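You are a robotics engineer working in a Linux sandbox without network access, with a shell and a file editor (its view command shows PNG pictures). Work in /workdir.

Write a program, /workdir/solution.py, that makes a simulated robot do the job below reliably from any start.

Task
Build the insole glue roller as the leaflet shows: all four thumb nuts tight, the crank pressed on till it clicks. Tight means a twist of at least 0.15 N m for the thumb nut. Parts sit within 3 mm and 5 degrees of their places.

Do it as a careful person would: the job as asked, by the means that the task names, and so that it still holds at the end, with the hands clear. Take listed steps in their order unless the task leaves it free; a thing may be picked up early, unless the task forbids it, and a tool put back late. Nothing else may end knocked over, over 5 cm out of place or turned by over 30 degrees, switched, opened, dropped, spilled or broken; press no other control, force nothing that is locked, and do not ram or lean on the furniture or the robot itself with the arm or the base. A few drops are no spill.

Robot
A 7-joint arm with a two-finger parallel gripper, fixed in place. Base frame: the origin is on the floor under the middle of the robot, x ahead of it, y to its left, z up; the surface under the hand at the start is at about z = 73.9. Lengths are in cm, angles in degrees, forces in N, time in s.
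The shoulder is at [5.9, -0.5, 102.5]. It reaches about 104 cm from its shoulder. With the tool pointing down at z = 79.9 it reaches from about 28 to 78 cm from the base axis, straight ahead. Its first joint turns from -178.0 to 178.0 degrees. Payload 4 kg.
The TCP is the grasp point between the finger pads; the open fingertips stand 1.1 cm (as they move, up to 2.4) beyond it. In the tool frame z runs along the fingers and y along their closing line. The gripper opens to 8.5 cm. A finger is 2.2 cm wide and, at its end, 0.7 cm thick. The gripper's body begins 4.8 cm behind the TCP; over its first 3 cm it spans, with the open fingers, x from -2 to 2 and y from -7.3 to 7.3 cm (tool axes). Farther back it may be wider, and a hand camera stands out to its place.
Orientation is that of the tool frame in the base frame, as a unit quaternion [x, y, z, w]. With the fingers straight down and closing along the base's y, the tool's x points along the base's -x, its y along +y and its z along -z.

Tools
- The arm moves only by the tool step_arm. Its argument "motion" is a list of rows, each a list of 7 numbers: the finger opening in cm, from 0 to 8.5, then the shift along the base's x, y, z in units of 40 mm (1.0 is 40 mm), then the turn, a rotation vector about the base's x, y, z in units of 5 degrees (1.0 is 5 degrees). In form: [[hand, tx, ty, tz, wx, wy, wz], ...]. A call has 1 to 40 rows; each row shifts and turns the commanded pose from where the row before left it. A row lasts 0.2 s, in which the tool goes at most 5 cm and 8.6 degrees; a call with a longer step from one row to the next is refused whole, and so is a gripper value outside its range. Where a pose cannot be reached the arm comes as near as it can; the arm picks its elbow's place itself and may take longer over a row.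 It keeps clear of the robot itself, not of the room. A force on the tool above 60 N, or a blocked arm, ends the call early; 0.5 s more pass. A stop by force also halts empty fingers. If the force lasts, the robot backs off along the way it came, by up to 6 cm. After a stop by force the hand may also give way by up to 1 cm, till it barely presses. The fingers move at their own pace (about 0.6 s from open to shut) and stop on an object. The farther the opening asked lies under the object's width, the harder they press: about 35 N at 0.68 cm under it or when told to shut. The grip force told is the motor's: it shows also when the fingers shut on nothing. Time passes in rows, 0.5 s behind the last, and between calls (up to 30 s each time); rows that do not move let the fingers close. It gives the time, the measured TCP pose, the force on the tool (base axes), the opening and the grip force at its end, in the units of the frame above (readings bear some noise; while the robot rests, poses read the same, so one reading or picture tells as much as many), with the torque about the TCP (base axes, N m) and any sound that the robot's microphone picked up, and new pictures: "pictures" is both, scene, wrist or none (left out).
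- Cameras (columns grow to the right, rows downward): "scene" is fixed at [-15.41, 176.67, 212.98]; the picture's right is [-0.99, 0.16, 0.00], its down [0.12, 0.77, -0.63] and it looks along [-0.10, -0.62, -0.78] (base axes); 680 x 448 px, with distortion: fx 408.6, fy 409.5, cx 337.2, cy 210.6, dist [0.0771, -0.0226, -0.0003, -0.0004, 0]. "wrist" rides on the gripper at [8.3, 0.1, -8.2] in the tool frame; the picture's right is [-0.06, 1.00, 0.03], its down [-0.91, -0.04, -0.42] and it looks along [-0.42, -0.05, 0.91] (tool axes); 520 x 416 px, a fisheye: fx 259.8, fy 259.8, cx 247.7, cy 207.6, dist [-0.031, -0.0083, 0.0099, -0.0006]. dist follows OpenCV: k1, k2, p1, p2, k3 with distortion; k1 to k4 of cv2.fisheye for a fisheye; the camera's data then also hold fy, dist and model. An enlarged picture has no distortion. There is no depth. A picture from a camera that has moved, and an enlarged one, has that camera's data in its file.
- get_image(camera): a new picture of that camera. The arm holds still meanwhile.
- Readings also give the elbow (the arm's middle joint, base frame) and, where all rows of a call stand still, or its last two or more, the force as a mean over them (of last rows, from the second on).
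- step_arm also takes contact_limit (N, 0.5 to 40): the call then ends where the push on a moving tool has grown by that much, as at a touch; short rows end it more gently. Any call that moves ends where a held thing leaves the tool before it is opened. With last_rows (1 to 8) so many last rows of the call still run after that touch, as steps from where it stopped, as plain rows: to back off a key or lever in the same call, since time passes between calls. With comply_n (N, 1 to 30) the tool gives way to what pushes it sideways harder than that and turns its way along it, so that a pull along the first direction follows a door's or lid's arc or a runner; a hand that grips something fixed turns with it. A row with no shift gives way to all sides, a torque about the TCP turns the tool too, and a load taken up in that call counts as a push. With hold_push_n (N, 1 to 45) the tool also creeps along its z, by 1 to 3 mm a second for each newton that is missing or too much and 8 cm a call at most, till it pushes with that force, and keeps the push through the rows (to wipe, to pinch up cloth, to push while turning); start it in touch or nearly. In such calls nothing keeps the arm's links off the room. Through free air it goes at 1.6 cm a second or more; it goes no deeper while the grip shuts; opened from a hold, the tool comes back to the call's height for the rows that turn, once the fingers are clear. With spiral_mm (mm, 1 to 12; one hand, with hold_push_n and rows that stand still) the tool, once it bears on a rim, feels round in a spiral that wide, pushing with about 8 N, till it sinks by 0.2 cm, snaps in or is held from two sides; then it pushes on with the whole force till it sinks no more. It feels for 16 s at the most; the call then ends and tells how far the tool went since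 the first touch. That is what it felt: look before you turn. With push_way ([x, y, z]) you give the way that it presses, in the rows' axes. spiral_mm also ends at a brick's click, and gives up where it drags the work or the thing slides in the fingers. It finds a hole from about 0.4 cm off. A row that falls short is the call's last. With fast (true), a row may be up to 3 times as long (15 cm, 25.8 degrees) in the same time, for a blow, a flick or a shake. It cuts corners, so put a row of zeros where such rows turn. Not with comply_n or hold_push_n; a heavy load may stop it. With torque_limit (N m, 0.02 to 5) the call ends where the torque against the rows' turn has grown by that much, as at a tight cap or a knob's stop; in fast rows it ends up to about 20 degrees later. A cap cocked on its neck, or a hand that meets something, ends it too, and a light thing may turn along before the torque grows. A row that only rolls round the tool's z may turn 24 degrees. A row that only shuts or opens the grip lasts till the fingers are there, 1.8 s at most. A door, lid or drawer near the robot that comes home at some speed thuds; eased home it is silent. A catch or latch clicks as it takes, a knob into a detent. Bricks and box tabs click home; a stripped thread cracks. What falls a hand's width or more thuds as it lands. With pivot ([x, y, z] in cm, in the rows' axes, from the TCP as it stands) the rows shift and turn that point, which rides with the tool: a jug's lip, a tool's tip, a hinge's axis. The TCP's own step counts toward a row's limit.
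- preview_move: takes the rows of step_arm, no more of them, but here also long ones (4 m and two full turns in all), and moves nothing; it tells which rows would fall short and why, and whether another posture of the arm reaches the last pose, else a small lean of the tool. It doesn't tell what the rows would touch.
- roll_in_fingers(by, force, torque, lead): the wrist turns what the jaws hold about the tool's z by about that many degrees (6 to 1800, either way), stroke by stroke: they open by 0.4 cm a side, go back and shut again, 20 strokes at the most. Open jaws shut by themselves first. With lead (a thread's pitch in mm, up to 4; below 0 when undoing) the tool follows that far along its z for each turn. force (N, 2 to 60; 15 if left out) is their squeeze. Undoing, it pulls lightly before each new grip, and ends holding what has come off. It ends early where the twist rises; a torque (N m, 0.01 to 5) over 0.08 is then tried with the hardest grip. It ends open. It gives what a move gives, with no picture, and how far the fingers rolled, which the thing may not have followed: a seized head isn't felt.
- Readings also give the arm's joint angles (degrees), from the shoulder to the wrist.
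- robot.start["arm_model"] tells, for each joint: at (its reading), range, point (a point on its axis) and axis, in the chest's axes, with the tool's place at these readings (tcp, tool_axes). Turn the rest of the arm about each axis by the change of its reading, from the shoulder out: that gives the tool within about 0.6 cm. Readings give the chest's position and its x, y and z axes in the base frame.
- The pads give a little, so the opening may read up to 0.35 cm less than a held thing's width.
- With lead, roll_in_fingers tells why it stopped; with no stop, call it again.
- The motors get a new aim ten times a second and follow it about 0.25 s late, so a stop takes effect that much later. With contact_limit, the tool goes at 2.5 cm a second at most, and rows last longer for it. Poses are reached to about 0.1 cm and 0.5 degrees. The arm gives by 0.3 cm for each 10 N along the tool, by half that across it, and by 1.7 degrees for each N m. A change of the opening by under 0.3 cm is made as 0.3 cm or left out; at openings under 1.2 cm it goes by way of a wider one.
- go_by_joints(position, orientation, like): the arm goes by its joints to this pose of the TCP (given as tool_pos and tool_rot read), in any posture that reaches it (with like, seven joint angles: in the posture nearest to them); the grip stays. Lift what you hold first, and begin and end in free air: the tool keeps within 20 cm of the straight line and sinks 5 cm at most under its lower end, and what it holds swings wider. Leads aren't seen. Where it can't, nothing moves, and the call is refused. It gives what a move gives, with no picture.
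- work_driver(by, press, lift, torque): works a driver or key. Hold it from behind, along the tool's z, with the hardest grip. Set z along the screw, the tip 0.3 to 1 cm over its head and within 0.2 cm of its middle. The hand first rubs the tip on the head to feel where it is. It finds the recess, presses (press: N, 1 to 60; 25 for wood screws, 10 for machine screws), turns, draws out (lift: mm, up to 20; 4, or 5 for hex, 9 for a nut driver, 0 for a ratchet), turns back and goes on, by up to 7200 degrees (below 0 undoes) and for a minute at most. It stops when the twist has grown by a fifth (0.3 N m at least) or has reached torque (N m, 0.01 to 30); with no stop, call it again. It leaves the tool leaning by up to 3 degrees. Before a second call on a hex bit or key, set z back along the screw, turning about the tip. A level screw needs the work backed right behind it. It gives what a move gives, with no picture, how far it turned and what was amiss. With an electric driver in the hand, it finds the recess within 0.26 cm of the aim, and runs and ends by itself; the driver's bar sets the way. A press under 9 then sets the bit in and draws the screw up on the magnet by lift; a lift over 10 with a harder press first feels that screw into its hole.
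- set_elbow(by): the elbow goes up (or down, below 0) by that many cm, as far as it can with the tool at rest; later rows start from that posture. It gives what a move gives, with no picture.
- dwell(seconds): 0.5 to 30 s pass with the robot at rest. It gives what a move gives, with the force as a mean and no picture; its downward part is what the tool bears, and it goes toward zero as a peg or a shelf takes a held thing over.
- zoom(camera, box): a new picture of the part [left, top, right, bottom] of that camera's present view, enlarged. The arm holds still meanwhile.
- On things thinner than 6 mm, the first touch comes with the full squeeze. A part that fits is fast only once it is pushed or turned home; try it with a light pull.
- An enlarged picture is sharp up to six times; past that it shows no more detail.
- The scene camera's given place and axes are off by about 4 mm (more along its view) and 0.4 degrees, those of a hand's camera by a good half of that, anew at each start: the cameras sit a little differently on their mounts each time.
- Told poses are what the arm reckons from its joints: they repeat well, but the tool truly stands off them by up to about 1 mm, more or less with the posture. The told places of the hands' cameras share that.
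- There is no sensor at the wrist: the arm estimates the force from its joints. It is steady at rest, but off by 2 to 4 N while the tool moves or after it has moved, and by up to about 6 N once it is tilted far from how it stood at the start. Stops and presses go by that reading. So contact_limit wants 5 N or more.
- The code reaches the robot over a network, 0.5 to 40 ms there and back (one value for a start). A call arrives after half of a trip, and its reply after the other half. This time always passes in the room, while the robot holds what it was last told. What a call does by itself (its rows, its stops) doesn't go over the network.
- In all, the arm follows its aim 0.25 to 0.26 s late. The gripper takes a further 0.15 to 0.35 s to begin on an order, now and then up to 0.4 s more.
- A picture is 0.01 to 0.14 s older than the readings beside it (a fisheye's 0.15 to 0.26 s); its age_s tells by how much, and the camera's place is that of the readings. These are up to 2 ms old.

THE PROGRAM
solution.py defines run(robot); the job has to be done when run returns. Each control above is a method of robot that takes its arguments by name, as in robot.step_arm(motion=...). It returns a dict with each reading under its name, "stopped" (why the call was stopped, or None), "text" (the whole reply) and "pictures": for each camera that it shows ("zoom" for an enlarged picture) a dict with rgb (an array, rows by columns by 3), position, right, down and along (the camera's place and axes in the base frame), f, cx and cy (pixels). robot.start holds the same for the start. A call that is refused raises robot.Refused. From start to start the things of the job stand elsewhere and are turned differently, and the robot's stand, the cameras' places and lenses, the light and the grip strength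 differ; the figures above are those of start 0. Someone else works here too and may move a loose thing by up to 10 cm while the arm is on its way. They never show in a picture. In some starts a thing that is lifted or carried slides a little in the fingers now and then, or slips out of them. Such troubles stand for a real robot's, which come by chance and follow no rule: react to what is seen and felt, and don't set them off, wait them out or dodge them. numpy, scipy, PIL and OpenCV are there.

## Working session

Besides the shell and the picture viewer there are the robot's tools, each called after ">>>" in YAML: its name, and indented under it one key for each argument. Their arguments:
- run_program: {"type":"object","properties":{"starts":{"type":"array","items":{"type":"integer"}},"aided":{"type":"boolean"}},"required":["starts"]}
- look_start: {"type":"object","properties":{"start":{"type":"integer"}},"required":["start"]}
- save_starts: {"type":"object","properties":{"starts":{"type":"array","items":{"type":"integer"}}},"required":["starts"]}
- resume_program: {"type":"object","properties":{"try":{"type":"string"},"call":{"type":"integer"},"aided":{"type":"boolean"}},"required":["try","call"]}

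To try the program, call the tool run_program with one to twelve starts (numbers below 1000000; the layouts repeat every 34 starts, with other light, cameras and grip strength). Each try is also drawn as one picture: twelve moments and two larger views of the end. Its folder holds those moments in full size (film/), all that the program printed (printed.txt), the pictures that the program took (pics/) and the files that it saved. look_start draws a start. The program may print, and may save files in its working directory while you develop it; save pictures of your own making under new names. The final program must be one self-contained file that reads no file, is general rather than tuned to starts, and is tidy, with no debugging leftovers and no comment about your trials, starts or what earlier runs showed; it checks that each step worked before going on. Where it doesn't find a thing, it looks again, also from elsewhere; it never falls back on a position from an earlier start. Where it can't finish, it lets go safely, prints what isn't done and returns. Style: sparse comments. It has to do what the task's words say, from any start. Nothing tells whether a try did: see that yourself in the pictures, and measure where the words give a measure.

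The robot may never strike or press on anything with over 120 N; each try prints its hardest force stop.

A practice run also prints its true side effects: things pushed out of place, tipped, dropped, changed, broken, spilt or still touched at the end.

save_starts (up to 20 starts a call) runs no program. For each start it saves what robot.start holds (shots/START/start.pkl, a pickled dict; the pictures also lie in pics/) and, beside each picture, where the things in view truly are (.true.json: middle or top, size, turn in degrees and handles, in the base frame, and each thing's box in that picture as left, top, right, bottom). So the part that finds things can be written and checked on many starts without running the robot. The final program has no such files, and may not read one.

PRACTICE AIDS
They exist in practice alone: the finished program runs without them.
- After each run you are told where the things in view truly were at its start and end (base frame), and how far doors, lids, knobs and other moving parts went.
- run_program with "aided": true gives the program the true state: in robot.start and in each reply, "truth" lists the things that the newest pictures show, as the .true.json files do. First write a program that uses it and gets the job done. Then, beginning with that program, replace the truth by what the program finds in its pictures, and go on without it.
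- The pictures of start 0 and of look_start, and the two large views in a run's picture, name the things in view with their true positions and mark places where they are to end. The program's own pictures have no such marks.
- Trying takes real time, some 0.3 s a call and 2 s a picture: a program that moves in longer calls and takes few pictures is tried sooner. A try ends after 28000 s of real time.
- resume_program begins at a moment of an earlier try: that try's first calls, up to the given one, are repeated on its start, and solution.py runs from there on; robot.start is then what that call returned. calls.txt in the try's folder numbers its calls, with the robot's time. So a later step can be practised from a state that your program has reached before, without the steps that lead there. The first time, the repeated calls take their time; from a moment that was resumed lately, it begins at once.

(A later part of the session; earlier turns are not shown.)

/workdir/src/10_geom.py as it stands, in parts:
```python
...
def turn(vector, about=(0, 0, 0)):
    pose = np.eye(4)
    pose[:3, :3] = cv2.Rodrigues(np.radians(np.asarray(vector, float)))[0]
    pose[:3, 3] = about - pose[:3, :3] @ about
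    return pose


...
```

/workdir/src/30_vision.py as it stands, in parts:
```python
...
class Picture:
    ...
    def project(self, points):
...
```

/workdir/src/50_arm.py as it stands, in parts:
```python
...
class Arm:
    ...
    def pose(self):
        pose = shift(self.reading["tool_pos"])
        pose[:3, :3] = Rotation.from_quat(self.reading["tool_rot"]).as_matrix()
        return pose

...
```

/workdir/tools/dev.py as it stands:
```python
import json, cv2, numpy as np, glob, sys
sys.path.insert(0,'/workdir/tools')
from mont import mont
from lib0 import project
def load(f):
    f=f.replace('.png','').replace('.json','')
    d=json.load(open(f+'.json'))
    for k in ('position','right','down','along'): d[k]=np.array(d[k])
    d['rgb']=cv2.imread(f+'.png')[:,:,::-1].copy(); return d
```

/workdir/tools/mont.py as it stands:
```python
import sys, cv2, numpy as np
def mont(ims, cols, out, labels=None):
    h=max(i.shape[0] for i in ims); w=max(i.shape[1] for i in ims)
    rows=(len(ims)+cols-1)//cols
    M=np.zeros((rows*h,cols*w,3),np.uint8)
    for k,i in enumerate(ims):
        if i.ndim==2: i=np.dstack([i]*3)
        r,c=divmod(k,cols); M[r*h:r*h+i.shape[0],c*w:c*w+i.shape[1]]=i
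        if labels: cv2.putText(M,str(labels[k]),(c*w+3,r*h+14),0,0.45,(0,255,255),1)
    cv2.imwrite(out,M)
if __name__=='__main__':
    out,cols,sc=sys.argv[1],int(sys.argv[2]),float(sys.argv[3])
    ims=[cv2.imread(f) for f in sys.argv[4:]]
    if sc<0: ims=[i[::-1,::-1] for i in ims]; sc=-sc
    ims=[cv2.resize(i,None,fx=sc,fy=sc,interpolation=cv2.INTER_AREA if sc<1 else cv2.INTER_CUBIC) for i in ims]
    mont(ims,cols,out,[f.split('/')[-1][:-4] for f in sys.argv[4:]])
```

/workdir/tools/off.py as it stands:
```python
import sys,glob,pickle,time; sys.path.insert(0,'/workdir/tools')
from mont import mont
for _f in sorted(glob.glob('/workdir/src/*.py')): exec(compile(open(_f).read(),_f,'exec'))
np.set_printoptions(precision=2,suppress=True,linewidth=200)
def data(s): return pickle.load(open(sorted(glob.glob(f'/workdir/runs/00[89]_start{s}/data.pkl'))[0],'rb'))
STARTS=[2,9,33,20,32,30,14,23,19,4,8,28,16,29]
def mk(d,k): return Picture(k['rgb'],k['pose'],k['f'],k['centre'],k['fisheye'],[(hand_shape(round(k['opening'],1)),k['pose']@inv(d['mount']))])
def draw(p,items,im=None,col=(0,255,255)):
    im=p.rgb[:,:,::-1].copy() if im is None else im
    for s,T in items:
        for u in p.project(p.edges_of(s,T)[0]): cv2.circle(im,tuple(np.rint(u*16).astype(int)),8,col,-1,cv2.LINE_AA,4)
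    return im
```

View /workdir/tmp/a.png

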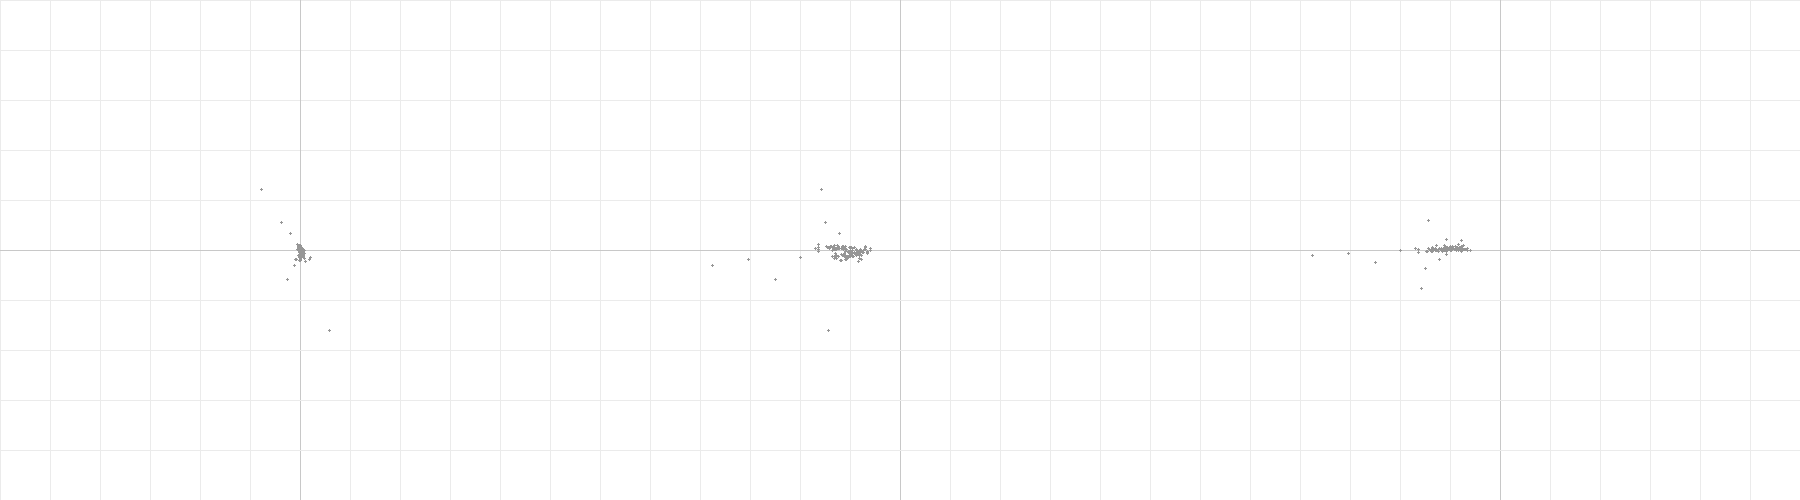

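```bash
cd /workdir; cat > tmp/leaf.py <<'E'
exec(open('tools/off.py').read())
import dims
from dev import load
def ray(f,uv):
    p=load(f); uv=np.array(uv,float); return p['position'],p['along']+np.outer((uv[:,0]-p['cx'])/p['f'],p['right'])+np.outer((uv[:,1]-p['cy'])/p['f'],p['down'])
o1,d1=ray('runs/004_start0/pics/001_zoom',[(373,416),(460,194),(245,32),(107,254)])
o2,d2=ray('runs/004_start0/pics/007_zoom',np.array([(1131,738),(737,741),(739,1027),(1140,1020)])-[680,520])
for a,b in zip(d1,d2):
    t=np.linalg.lstsq(np.c_[a,-b],o2-o1,rcond=None)[0]; print(o1+t[0]*a,o2+t[1]*b)
# rectify leaflets of the surveyed starts onto one reference view
ref=cv2.imread('runs/004_start0/pics/007_zoom.png'); H0=cv2.getPerspectiveTransform(np.float32([(1131,738),(737,741),(739,1027),(1140,1020)])-np.float32([680,520]),np.float32([(0,330),(400,330),(400,0),(0,0)]))
ref=cv2.warpPerspective(ref,H0,(400,330)); sift=cv2.SIFT_create(contrastThreshold=.02); k0,e0=sift.detectAndCompute(ref,None); ims=[ref]
for s in STARTS:
    d=data(s); p=mk(d,d['survey'][5]); A=(p.pose@turn([35,0,0]))[:3,:3]
    u,v=np.meshgrid(np.arange(-500,500)/500,np.arange(-350,450)/500)
    im=cv2.remap(p.rgb[:,:,::-1],p.project(p.eye+np.stack([u,v,1+0*u],-1)@A.T).astype(np.float32),None,cv2.INTER_CUBIC)
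    k1,e1=sift.detectAndCompute(im,None); m=[a for a,b in cv2.BFMatcher().knnMatch(e0,e1,2) if a.distance<.85*b.distance]
    H,inl=cv2.findHomography(np.float32([k1[a.trainIdx].pt for a in m]),np.float32([k0[a.queryIdx].pt for a in m]),cv2.RANSAC,3)
    ims.append(cv2.warpPerspective(im,H,(400,330)))
mont(ims,5,'tmp/b.png',[0]+STARTS)
E
python3 tmp/leaf.py
```

```text
[80.984 27.112 73.84 ] [81.067 27.09  73.921]
[ 79.205 -18.804  72.935] [ 79.21  -18.808  72.943]
[ 93.881 -17.907 101.629] [ 93.625 -18.475 102.37 ]
[ 96.425  26.66  102.053] [ 96.447  26.614 102.137]
```

View /workdir/tmp/b.png

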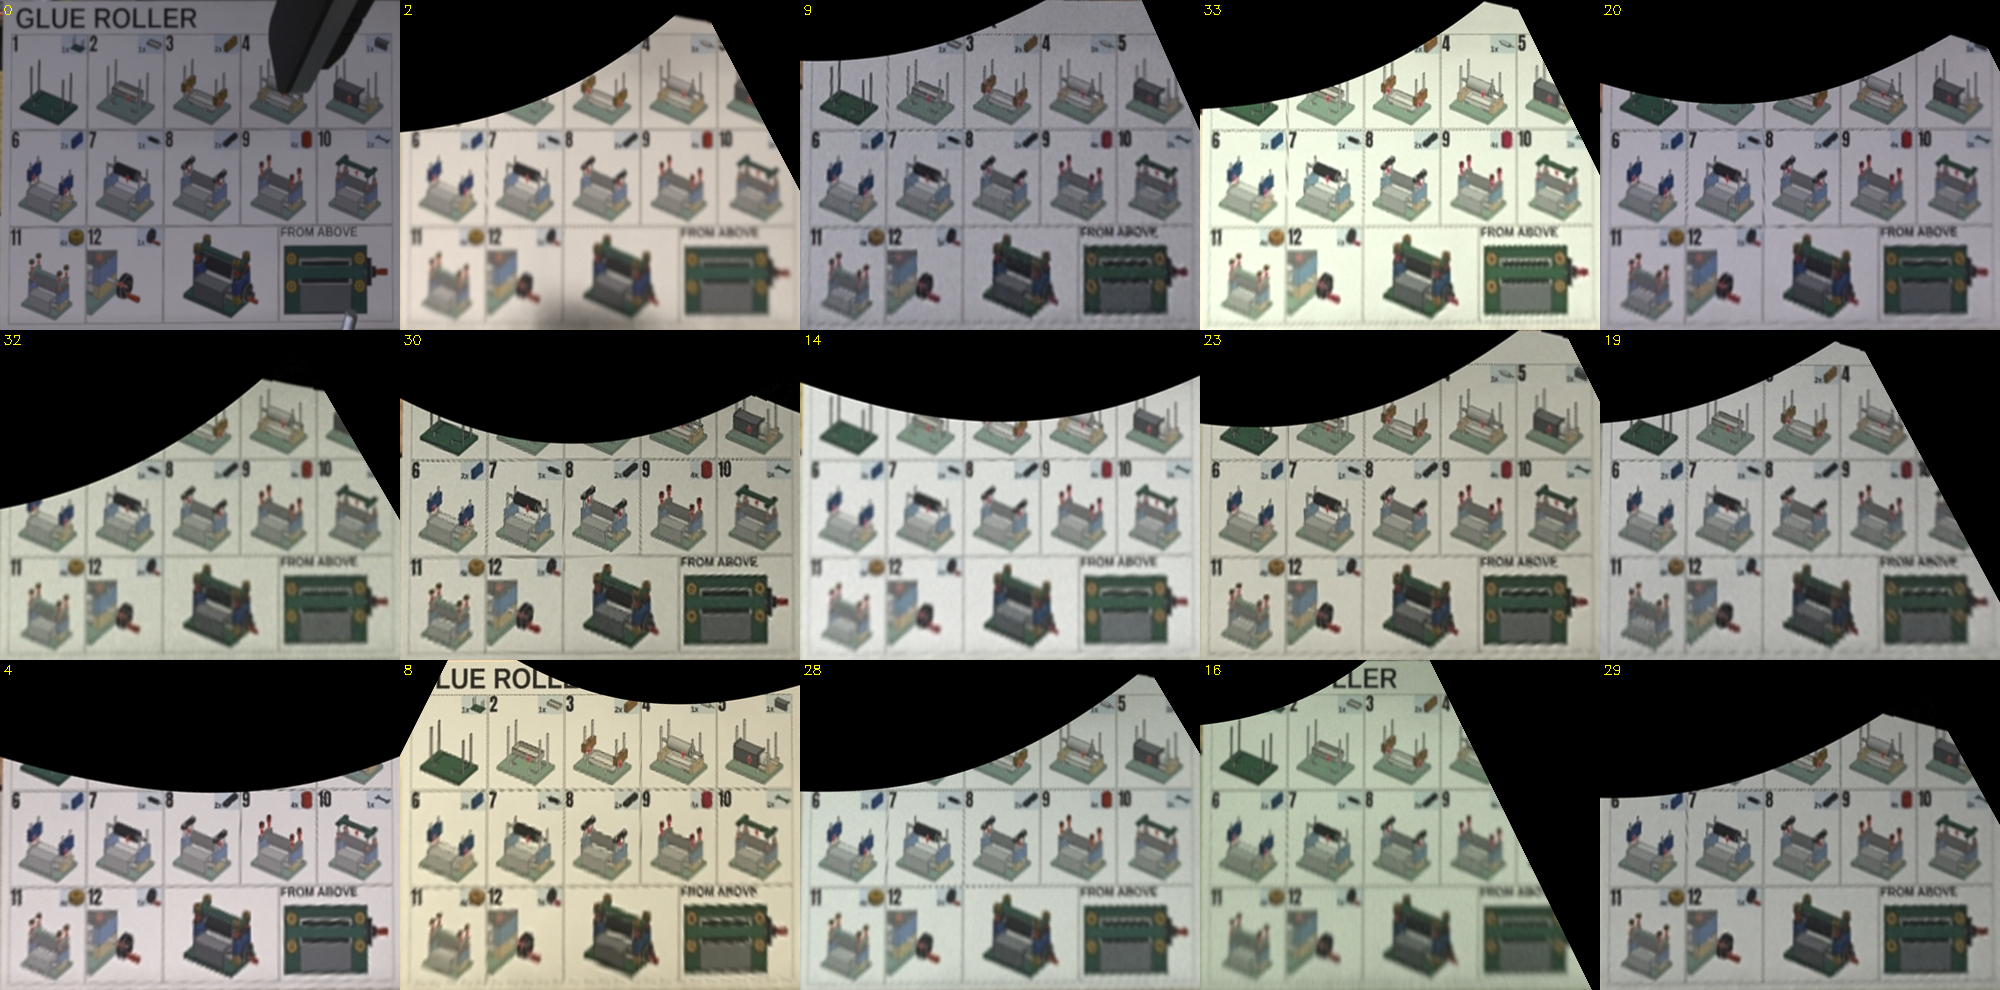

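```bash
cd /workdir && ls -la src tools tmp runs | head -120
```

```text
runs:
total 88
drwxr-xr-x 22 agent agent 4096 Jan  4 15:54 .
drwxr-xr-x  9 agent agent 4096 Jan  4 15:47 ..
drwxr-xr-x  3 agent agent 4096 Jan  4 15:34 003_start1
drwxr-xr-x  4 agent agent 4096 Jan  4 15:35 004_start0
drwxr-xr-x  4 agent agent 4096 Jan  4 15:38 005_start0
drwxr-xr-x  4 agent agent 4096 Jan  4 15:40 006_start0
drwxr-xr-x  4 agent agent 4096 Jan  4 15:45 007_start0
drwxr-xr-x  4 agent agent 4096 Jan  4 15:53 008_start2
drwxr-xr-x  4 agent agent 4096 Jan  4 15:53 008_start33
drwxr-xr-x  4 agent agent 4096 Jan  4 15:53 008_start9
drwxr-xr-x  4 agent agent 4096 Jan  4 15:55 009_start14
drwxr-xr-x  4 agent agent 4096 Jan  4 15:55 009_start16
drwxr-xr-x  4 agent agent 4096 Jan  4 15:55 009_start19
drwxr-xr-x  4 agent agent 4096 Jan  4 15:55 009_start20
drwxr-xr-x  4 agent agent 4096 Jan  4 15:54 009_start21
drwxr-xr-x  4 agent agent 4096 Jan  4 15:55 009_start23
drwxr-xr-x  4 agent agent 4096 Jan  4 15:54 009_start28
drwxr-xr-x  4 agent agent 4096 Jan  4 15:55 009_start29
drwxr-xr-x  4 agent agent 4096 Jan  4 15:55 009_start30
drwxr-xr-x  4 agent agent 4096 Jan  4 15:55 009_start32
drwxr-xr-x  4 agent agent 4096 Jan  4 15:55 009_start4
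drwxr-xr-x  4 agent agent 4096 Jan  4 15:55 009_start8

src:
total 40
drwxr-xr-x 2 agent agent 4096 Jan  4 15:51 .
drwxr-xr-x 9 agent agent 4096 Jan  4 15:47 ..
-rw-r--r-- 1 agent agent 7732 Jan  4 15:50 10_geom.py
-rw-r--r-- 1 agent agent 3450 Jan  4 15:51 20_parts.py
-rw-r--r-- 1 agent agent 8669 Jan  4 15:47 30_vision.py
-rw-r--r-- 1 agent agent 6767 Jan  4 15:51 50_arm.py

tmp:
total 2588
drwxr-xr-x 2 agent agent    4096 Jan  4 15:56 .
drwxr-xr-x 9 agent agent    4096 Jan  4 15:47 ..
-rw-r--r-- 1 agent agent   57129 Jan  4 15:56 a.png
-rw-r--r-- 1 agent agent 2572068 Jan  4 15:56 b.png
-rw-r--r-- 1 agent agent    2029 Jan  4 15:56 col.py
-rw-r--r-- 1 agent agent    1808 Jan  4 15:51 collect.py
-rw-r--r-- 1 agent agent    1572 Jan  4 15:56 leaf.py

tools:
total 40
drwxr-xr-x 3 agent agent 4096 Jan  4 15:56 .
drwxr-xr-x 9 agent agent 4096 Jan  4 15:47 ..
drwxr-xr-x 2 agent agent 4096 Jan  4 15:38 __pycache__
-rw-r--r-- 1 agent agent  348 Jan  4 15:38 dev.py
-rw-r--r-- 1 agent agent 6356 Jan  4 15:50 dims.py
-rw-r--r-- 1 agent agent 1713 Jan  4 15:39 lay.py
-rw-r--r-- 1 agent agent 2264 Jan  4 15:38 lib0.py
-rw-r--r-- 1 agent agent  831 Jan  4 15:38 mont.py
-rw-r--r-- 1 agent agent  788 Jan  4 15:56 off.py
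```

```bash
cd /workdir && cat src/10_geom.py src/20_parts.py
```

```text
"""Builds the insole glue roller. Lengths are in cm, angles in degrees, poses are 4 x 4 matrices."""
import itertools
from functools import cached_property, lru_cache

import cv2
import numpy as np
from scipy.spatial.transform import Rotation

X, Y, Z = np.eye(3)
inv = np.linalg.inv
norm = np.linalg.norm


# ---------------------------------------------------------------- geometry

def shift(*by):
    pose = np.eye(4)
    pose[:3, 3] = np.ravel(by)
    return pose


def turn(vector, about=(0, 0, 0)):
    pose = np.eye(4)
    pose[:3, :3] = cv2.Rodrigues(np.radians(np.asarray(vector, float)))[0]
    pose[:3, 3] = about - pose[:3, :3] @ about
    return pose


def apply(pose, points):
    return np.asarray(points, float) @ pose[:3, :3].T + pose[:3, 3]


def turn_between(a, b):
    return Rotation.from_matrix(b[:3, :3] @ a[:3, :3].T).as_rotvec(degrees=True)


def unit(v):
    return v / (norm(v, axis=-1, keepdims=True) + 1e-12)


def angle(a, b):
    return np.degrees(np.arccos(np.clip(unit(a) @ unit(b), -1, 1)))


def bearing(v):
    return np.degrees(np.arctan2(v[1], v[0]))


def heading(degrees):
    return np.array([np.cos(np.radians(degrees)), np.sin(np.radians(degrees)), 0])


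def wrap(degrees):
    return (degrees + 180) % 360 - 180


def spaced(a, b, step):
    count = max(1, int(round(norm(np.subtract(b, a)) / step)))
    return a + np.multiply.outer((np.arange(count) + 0.5) / count, np.subtract(b, a))


def box(x, y, z):
    """Each extent is a half size or a (from, to) pair."""
    spans = np.array([sorted(s) if np.ndim(s) else (-s, s) for s in (x, y, z)], float)
    return spans[:, 0], spans[:, 1], -1


def rod(axis, centre, span, radius):
    spans = [(c - radius, c + radius) for c in centre]
    spans.insert(axis, span)
    return box(*spans)[:2] + (axis,)


def solid_distance(solid, points):
    low, high, axis = solid
    offset = np.abs(points - (low + high) / 2)
    gap = offset - (high - low) / 2
    if axis >= 0:
        a, b = (axis + 1) % 3, (axis + 2) % 3
        gap = np.c_[gap[:, axis], np.hypot(offset[:, a], offset[:, b]) - (high[a] - low[a]) / 2]
    return norm(np.maximum(gap, 0), axis=1) + np.minimum(gap.max(1), 0)


class Shape:
    """A rigid body of boxes and rods, with the edges that a camera sees on it."""

    def __init__(self, solids, bores=(), lines=(), step=0.25):
        self.solids, self.bores, self.lines, self.step = list(solids), list(bores), lines, step
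        self.low = np.min([s[0] for s in self.solids], 0)
        self.high = np.max([s[1] for s in self.solids], 0)
        self.centre = (self.low + self.high) / 2
        self.radius = norm(self.high - self.low) / 2

    def distance(self, points):
        return np.min([solid_distance(s, points) for s in self.solids], 0)

    def contains(self, points):
        inside = self.distance(points) < 0
        for bore in self.bores:
            inside &= solid_distance(bore, points) > 0
        return inside

    def rims(self, solid):
        """Points on a solid's edges, each with the normals of the two faces that meet there."""
        low, high, axis = solid
        middle, half, axes = (low + high) / 2, (high - low) / 2, np.eye(3)
        for k in range(3) if axis < 0 else [axis]:
            a, b = axes[(k + 1) % 3], axes[(k + 2) % 3]
            if axis < 0:
                for i, j in itertools.product((-1, 1), repeat=2):
                    centre = middle + (i * a + j * b) * half
                    points = spaced(centre - axes[k] * half, centre + axes[k] * half, self.step)
                    yield points, a + 0 * points, b + 0 * points
            else:
                t = spaced(0, 2 * np.pi, min(0.4, 0.7 * self.step / (half @ a)))
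                out = np.outer(np.cos(t), a) + np.outer(np.sin(t), b)
                for i in (-1, 1):
                    yield middle + (out + i * axes[k]) * half, out, axes[k] + 0 * out

    @cached_property
    def creases(self):
        points, u, v = map(np.vstack, zip(*(r for s in self.solids + self.bores for r in self.rims(s))))
        filled = sum(self.contains(points + 0.02 * (i * u + j * v)) for i in (-1, 1) for j in (-1, 1))
        found = [(points[filled % 2 == 1], np.cross(u, v)[filled % 2 == 1])]
        for a, b in self.lines:
            along = spaced(a, b, self.step)
            found.append((along, unit(np.subtract(b, a)) + 0 * along))
        return tuple(map(np.vstack, zip(*found)))

    @cached_property
    def corners(self):
        found = []
        for solid in self.solids:
            if solid[2] < 0:
                found.append(np.array(list(itertools.product(*zip(*solid[:2])))))
            else:
                found.append(np.vstack([r[0] for r in self.rims(solid)]))
        return found

    @cached_property
    def skin(self):
        found = []
        for low, high, axis in self.solids:
            step = np.clip((high - low).min() / 3, 0.45, 1.2)
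            ticks = [np.linspace(-1, 1, int(size / step) + 2) for size in high - low]
            grid = np.stack(np.meshgrid(*ticks), -1).reshape(-1, 3)
            grid = grid[np.abs(grid).max(1) > 0.999]
            if axis >= 0:
                across = [k for k in range(3) if k != axis]
                grid[:, across] = unit(grid[:, across]) * np.abs(grid[:, across]).max(1, keepdims=True)
            found.append((low + high) / 2 + grid * (high - low) / 2)
        return np.vstack(found)

    def hides(self, points, eye, grow=0.0):
        ray = eye - points + 1e-9
        hidden = np.zeros(len(points), bool)
        for low, high, axis in self.solids:
            a, b = (low - grow - points) / ray, (high + grow - points) / ray
            enter, leave = np.maximum(np.minimum(a, b).max(1), 0), np.minimum(np.maximum(a, b).min(1), 1)
            if axis >= 0 and (enter < leave).any():
                across = [k for k in range(3) if k != axis]
                o, d = (points - (low + high) / 2)[:, across], ray[:, across]
                dd = (d * d).sum(1)
                mid = -(o * d).sum(1) / dd
                radius = (high - low)[across[0]] / 2 + grow
                half = np.sqrt(np.maximum(mid ** 2 - ((o * o).sum(1) - radius ** 2) / dd, 0))
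                enter, leave = np.maximum(enter, mid - half), np.minimum(leave, mid + half)
            hidden |= enter < leave
        return hidden

    def edges(self, eye):
        """Points and directions of the creases and outlines seen from eye."""
        found = [self.creases]
        for low, high, axis in self.solids:
            if axis < 0:
                continue
            middle, half, along = (low + high) / 2, (high - low) / 2, np.eye(3)[axis]
            radius, toward = half[(axis + 1) % 3], (eye - middle) * (1 - along)
            cos = radius / (norm(toward) + 1e-9)
            for side in (-1, 1) if cos < 0.7 else ():
                out = cos * unit(toward) + side * np.sqrt(1 - cos ** 2) * np.cross(along, unit(toward))
                points = spaced(middle - along * half, middle + along * half, self.step) + radius * out
                found.append((points, along + 0 * points))
        points, directions = map(np.vstack, zip(*found))
        seen = ~self.hides(points, eye, -0.015) & (np.abs((directions * unit(eye - points)).sum(1)) < 0.985)
        return points[seen], directions[seen]


def clearance(points, bodies, enough=3.0):
    """The least distance from points to (shape, pose) bodies."""
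    least = enough
    for shape, pose in bodies:
        local = (points - pose[:3, 3]) @ pose[:3, :3]
        local = local[((local > shape.low - max(least, 0)) & (local < shape.high + max(least, 0))).all(1)]
        if len(local):
            least = min(least, shape.distance(local).min())
    return least


# ---------------------------------------------------------------- the kit and the hand

SIDES = (-1, 1)
PLATE, POST_TOP, PIN_TOP = 1.45, 15.63, 4.22
POSTS = [(i * 7.8, j * 2.7) for i in SIDES for j in SIDES]
PINS = [(i * 4.5, -5.6) for i in SIDES]


def bearing_block(height, grooves):
    bores = [rod(2, (0, j * 2.7), (0, height), 0.47) for j in SIDES] + [rod(0, (0, z), 0.89, 0.56) for z in grooves]
    lines = [((-0.89, j * 0.56, z), (0.89, j * 0.56, z)) for j in SIDES for z in grooves]
    return Shape([box(0.89, 3.79, (0, height))], bores, lines)


def ring(radius, bore, height):
    return Shape([rod(2, (0, 0), (0, height), radius)], [rod(2, (0, 0), (0, height), bore)], step=0.2)


def roller(shaft_end):
    return Shape([rod(0, (0, 0), 5.46, 2.19), rod(0, (0, 0), 6.7, 0.8), rod(0, (0, 0), (-8.8, shaft_end), 0.5)])


BASE = Shape([box(9.48, (-8.18, 5.28), (0.1, PLATE))]
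             + [rod(2, p, (1, POST_TOP - 0.22), 0.395) for p in POSTS]
             + [rod(2, p, (POST_TOP - 0.04, POST_TOP), 0.3) for p in POSTS]
             + [rod(2, p, (1, PIN_TOP - 0.3), 0.4) for p in PINS]
             + [rod(2, p, (PIN_TOP - 0.04, PIN_TOP), 0.25) for p in PINS]
             + [box((i * 6.2, i * 6.6), 3.42, (1, 1.75)) for i in SIDES]
             + [box((i * 3.5, i * 6.6), (j * 3.02, j * 3.42), (1, 1.75)) for i in SIDES for j in SIDES], step=0.35)
TROUGH = Shape([box(6.04, 2.9, (0, 2.16))], [box(5.77, 2.63, (0.25, 2.16))], step=0.35)
BOTTOM_BEARING = bearing_block(3.19, [3.19])
MIDDLE_BEARING = bearing_block(4.39, [0, 4.39])
COVER = bearing_block(1.57, [0])
RIBBED_ROLLER, RUBBER_ROLLER = roller(10.9), roller(8.8)
FEED_PLATE = Shape([box(5.82, (-2.63, -2.37), (0, 5.58)), box(6, (-2.37, 2.65), (5.03, 5.32))]
                   + [box((i * 5.82, i * 6), (-2.37, 2.65), (5.03, 6.05)) for i in SIDES]
                   + [rod(2, (i * 4.5, -0.42), (0, 5.2), 0.8) for i in SIDES], step=0.3)
SLEEVE, NUT = ring(0.9, 0.46, 1.93), ring(1.22, 0.42, 1.48)
BRIDGE = Shape([box(8, 1.2, (0, 0.98))] + [box((i * 6.7, i * 8.9), 3.8, (0, 0.98)) for i in SIDES],
               [rod(2, p, (0, 0.98), 0.47) for p in POSTS], step=0.3)
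CRANK = Shape([rod(0, (0, 0), (0, 1.38), 2.77), rod(0, (0, 0), (1, 2.4), 1.1), rod(0, (0, -2), (1, 4.95), 0.6)])
STAND = Shape([box((-2, 2.2), 1.8, (0, 0.4)), box(0.56, 1.2, (0, 5.9))])
CRADLE = Shape([box(8.4, 6.5, (0, 0.42))] + [box((i * 7.22, i * 8.4), 6.5, (0, 3.25)) for i in SIDES], step=0.4)


def fingertip(opening):
    """How far the fingertips stand beyond the TCP; the fingers swing on links."""
    return np.sqrt(5.715 ** 2 - (opening / 2 - 0.6) ** 2) - 3.3


@lru_cache(64)
def hand_shape(opening):
    tip, pad = fingertip(opening), opening / 2
    solids = [box(2, 4.3, (-10.2, -4.8)), rod(2, (0, 0), (-20, -10.2), 3.8), rod(2, (0, 0), (-35, -20), 4.6),
              box((-5.3, -3.1), 1.7, (-12.1, -8.3)), box((5.6, 9.8), 1.7, (-11.7, -8)),
              box((3, 7), 1, (-12.6, -9.8)), box((3.2, 7.5), 4.6, (-16.4, -13.9))]
    for s in SIDES:
        solids += [box(1.12, (s * pad, s * (pad + 0.72)), (tip - 3.8, tip)),
                   box(0.75, (s * (pad + 0.3), s * (pad + 1.35)), (tip - 4.2, tip - 0.6)),
                   box(1.4, (s * pad, s * (pad + 3.1)), (tip - 5.7, tip - 4)),
                   box(1.8, (s * max(pad - 1.8, 0), s * (5 + pad / 2)), (tip - 7.2, tip - 5.7)),
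                   box(1.4, (s * 4, s * (6.4 + pad / 5)), (-9.5, tip - 7.2))]
    return Shape(solids)
```

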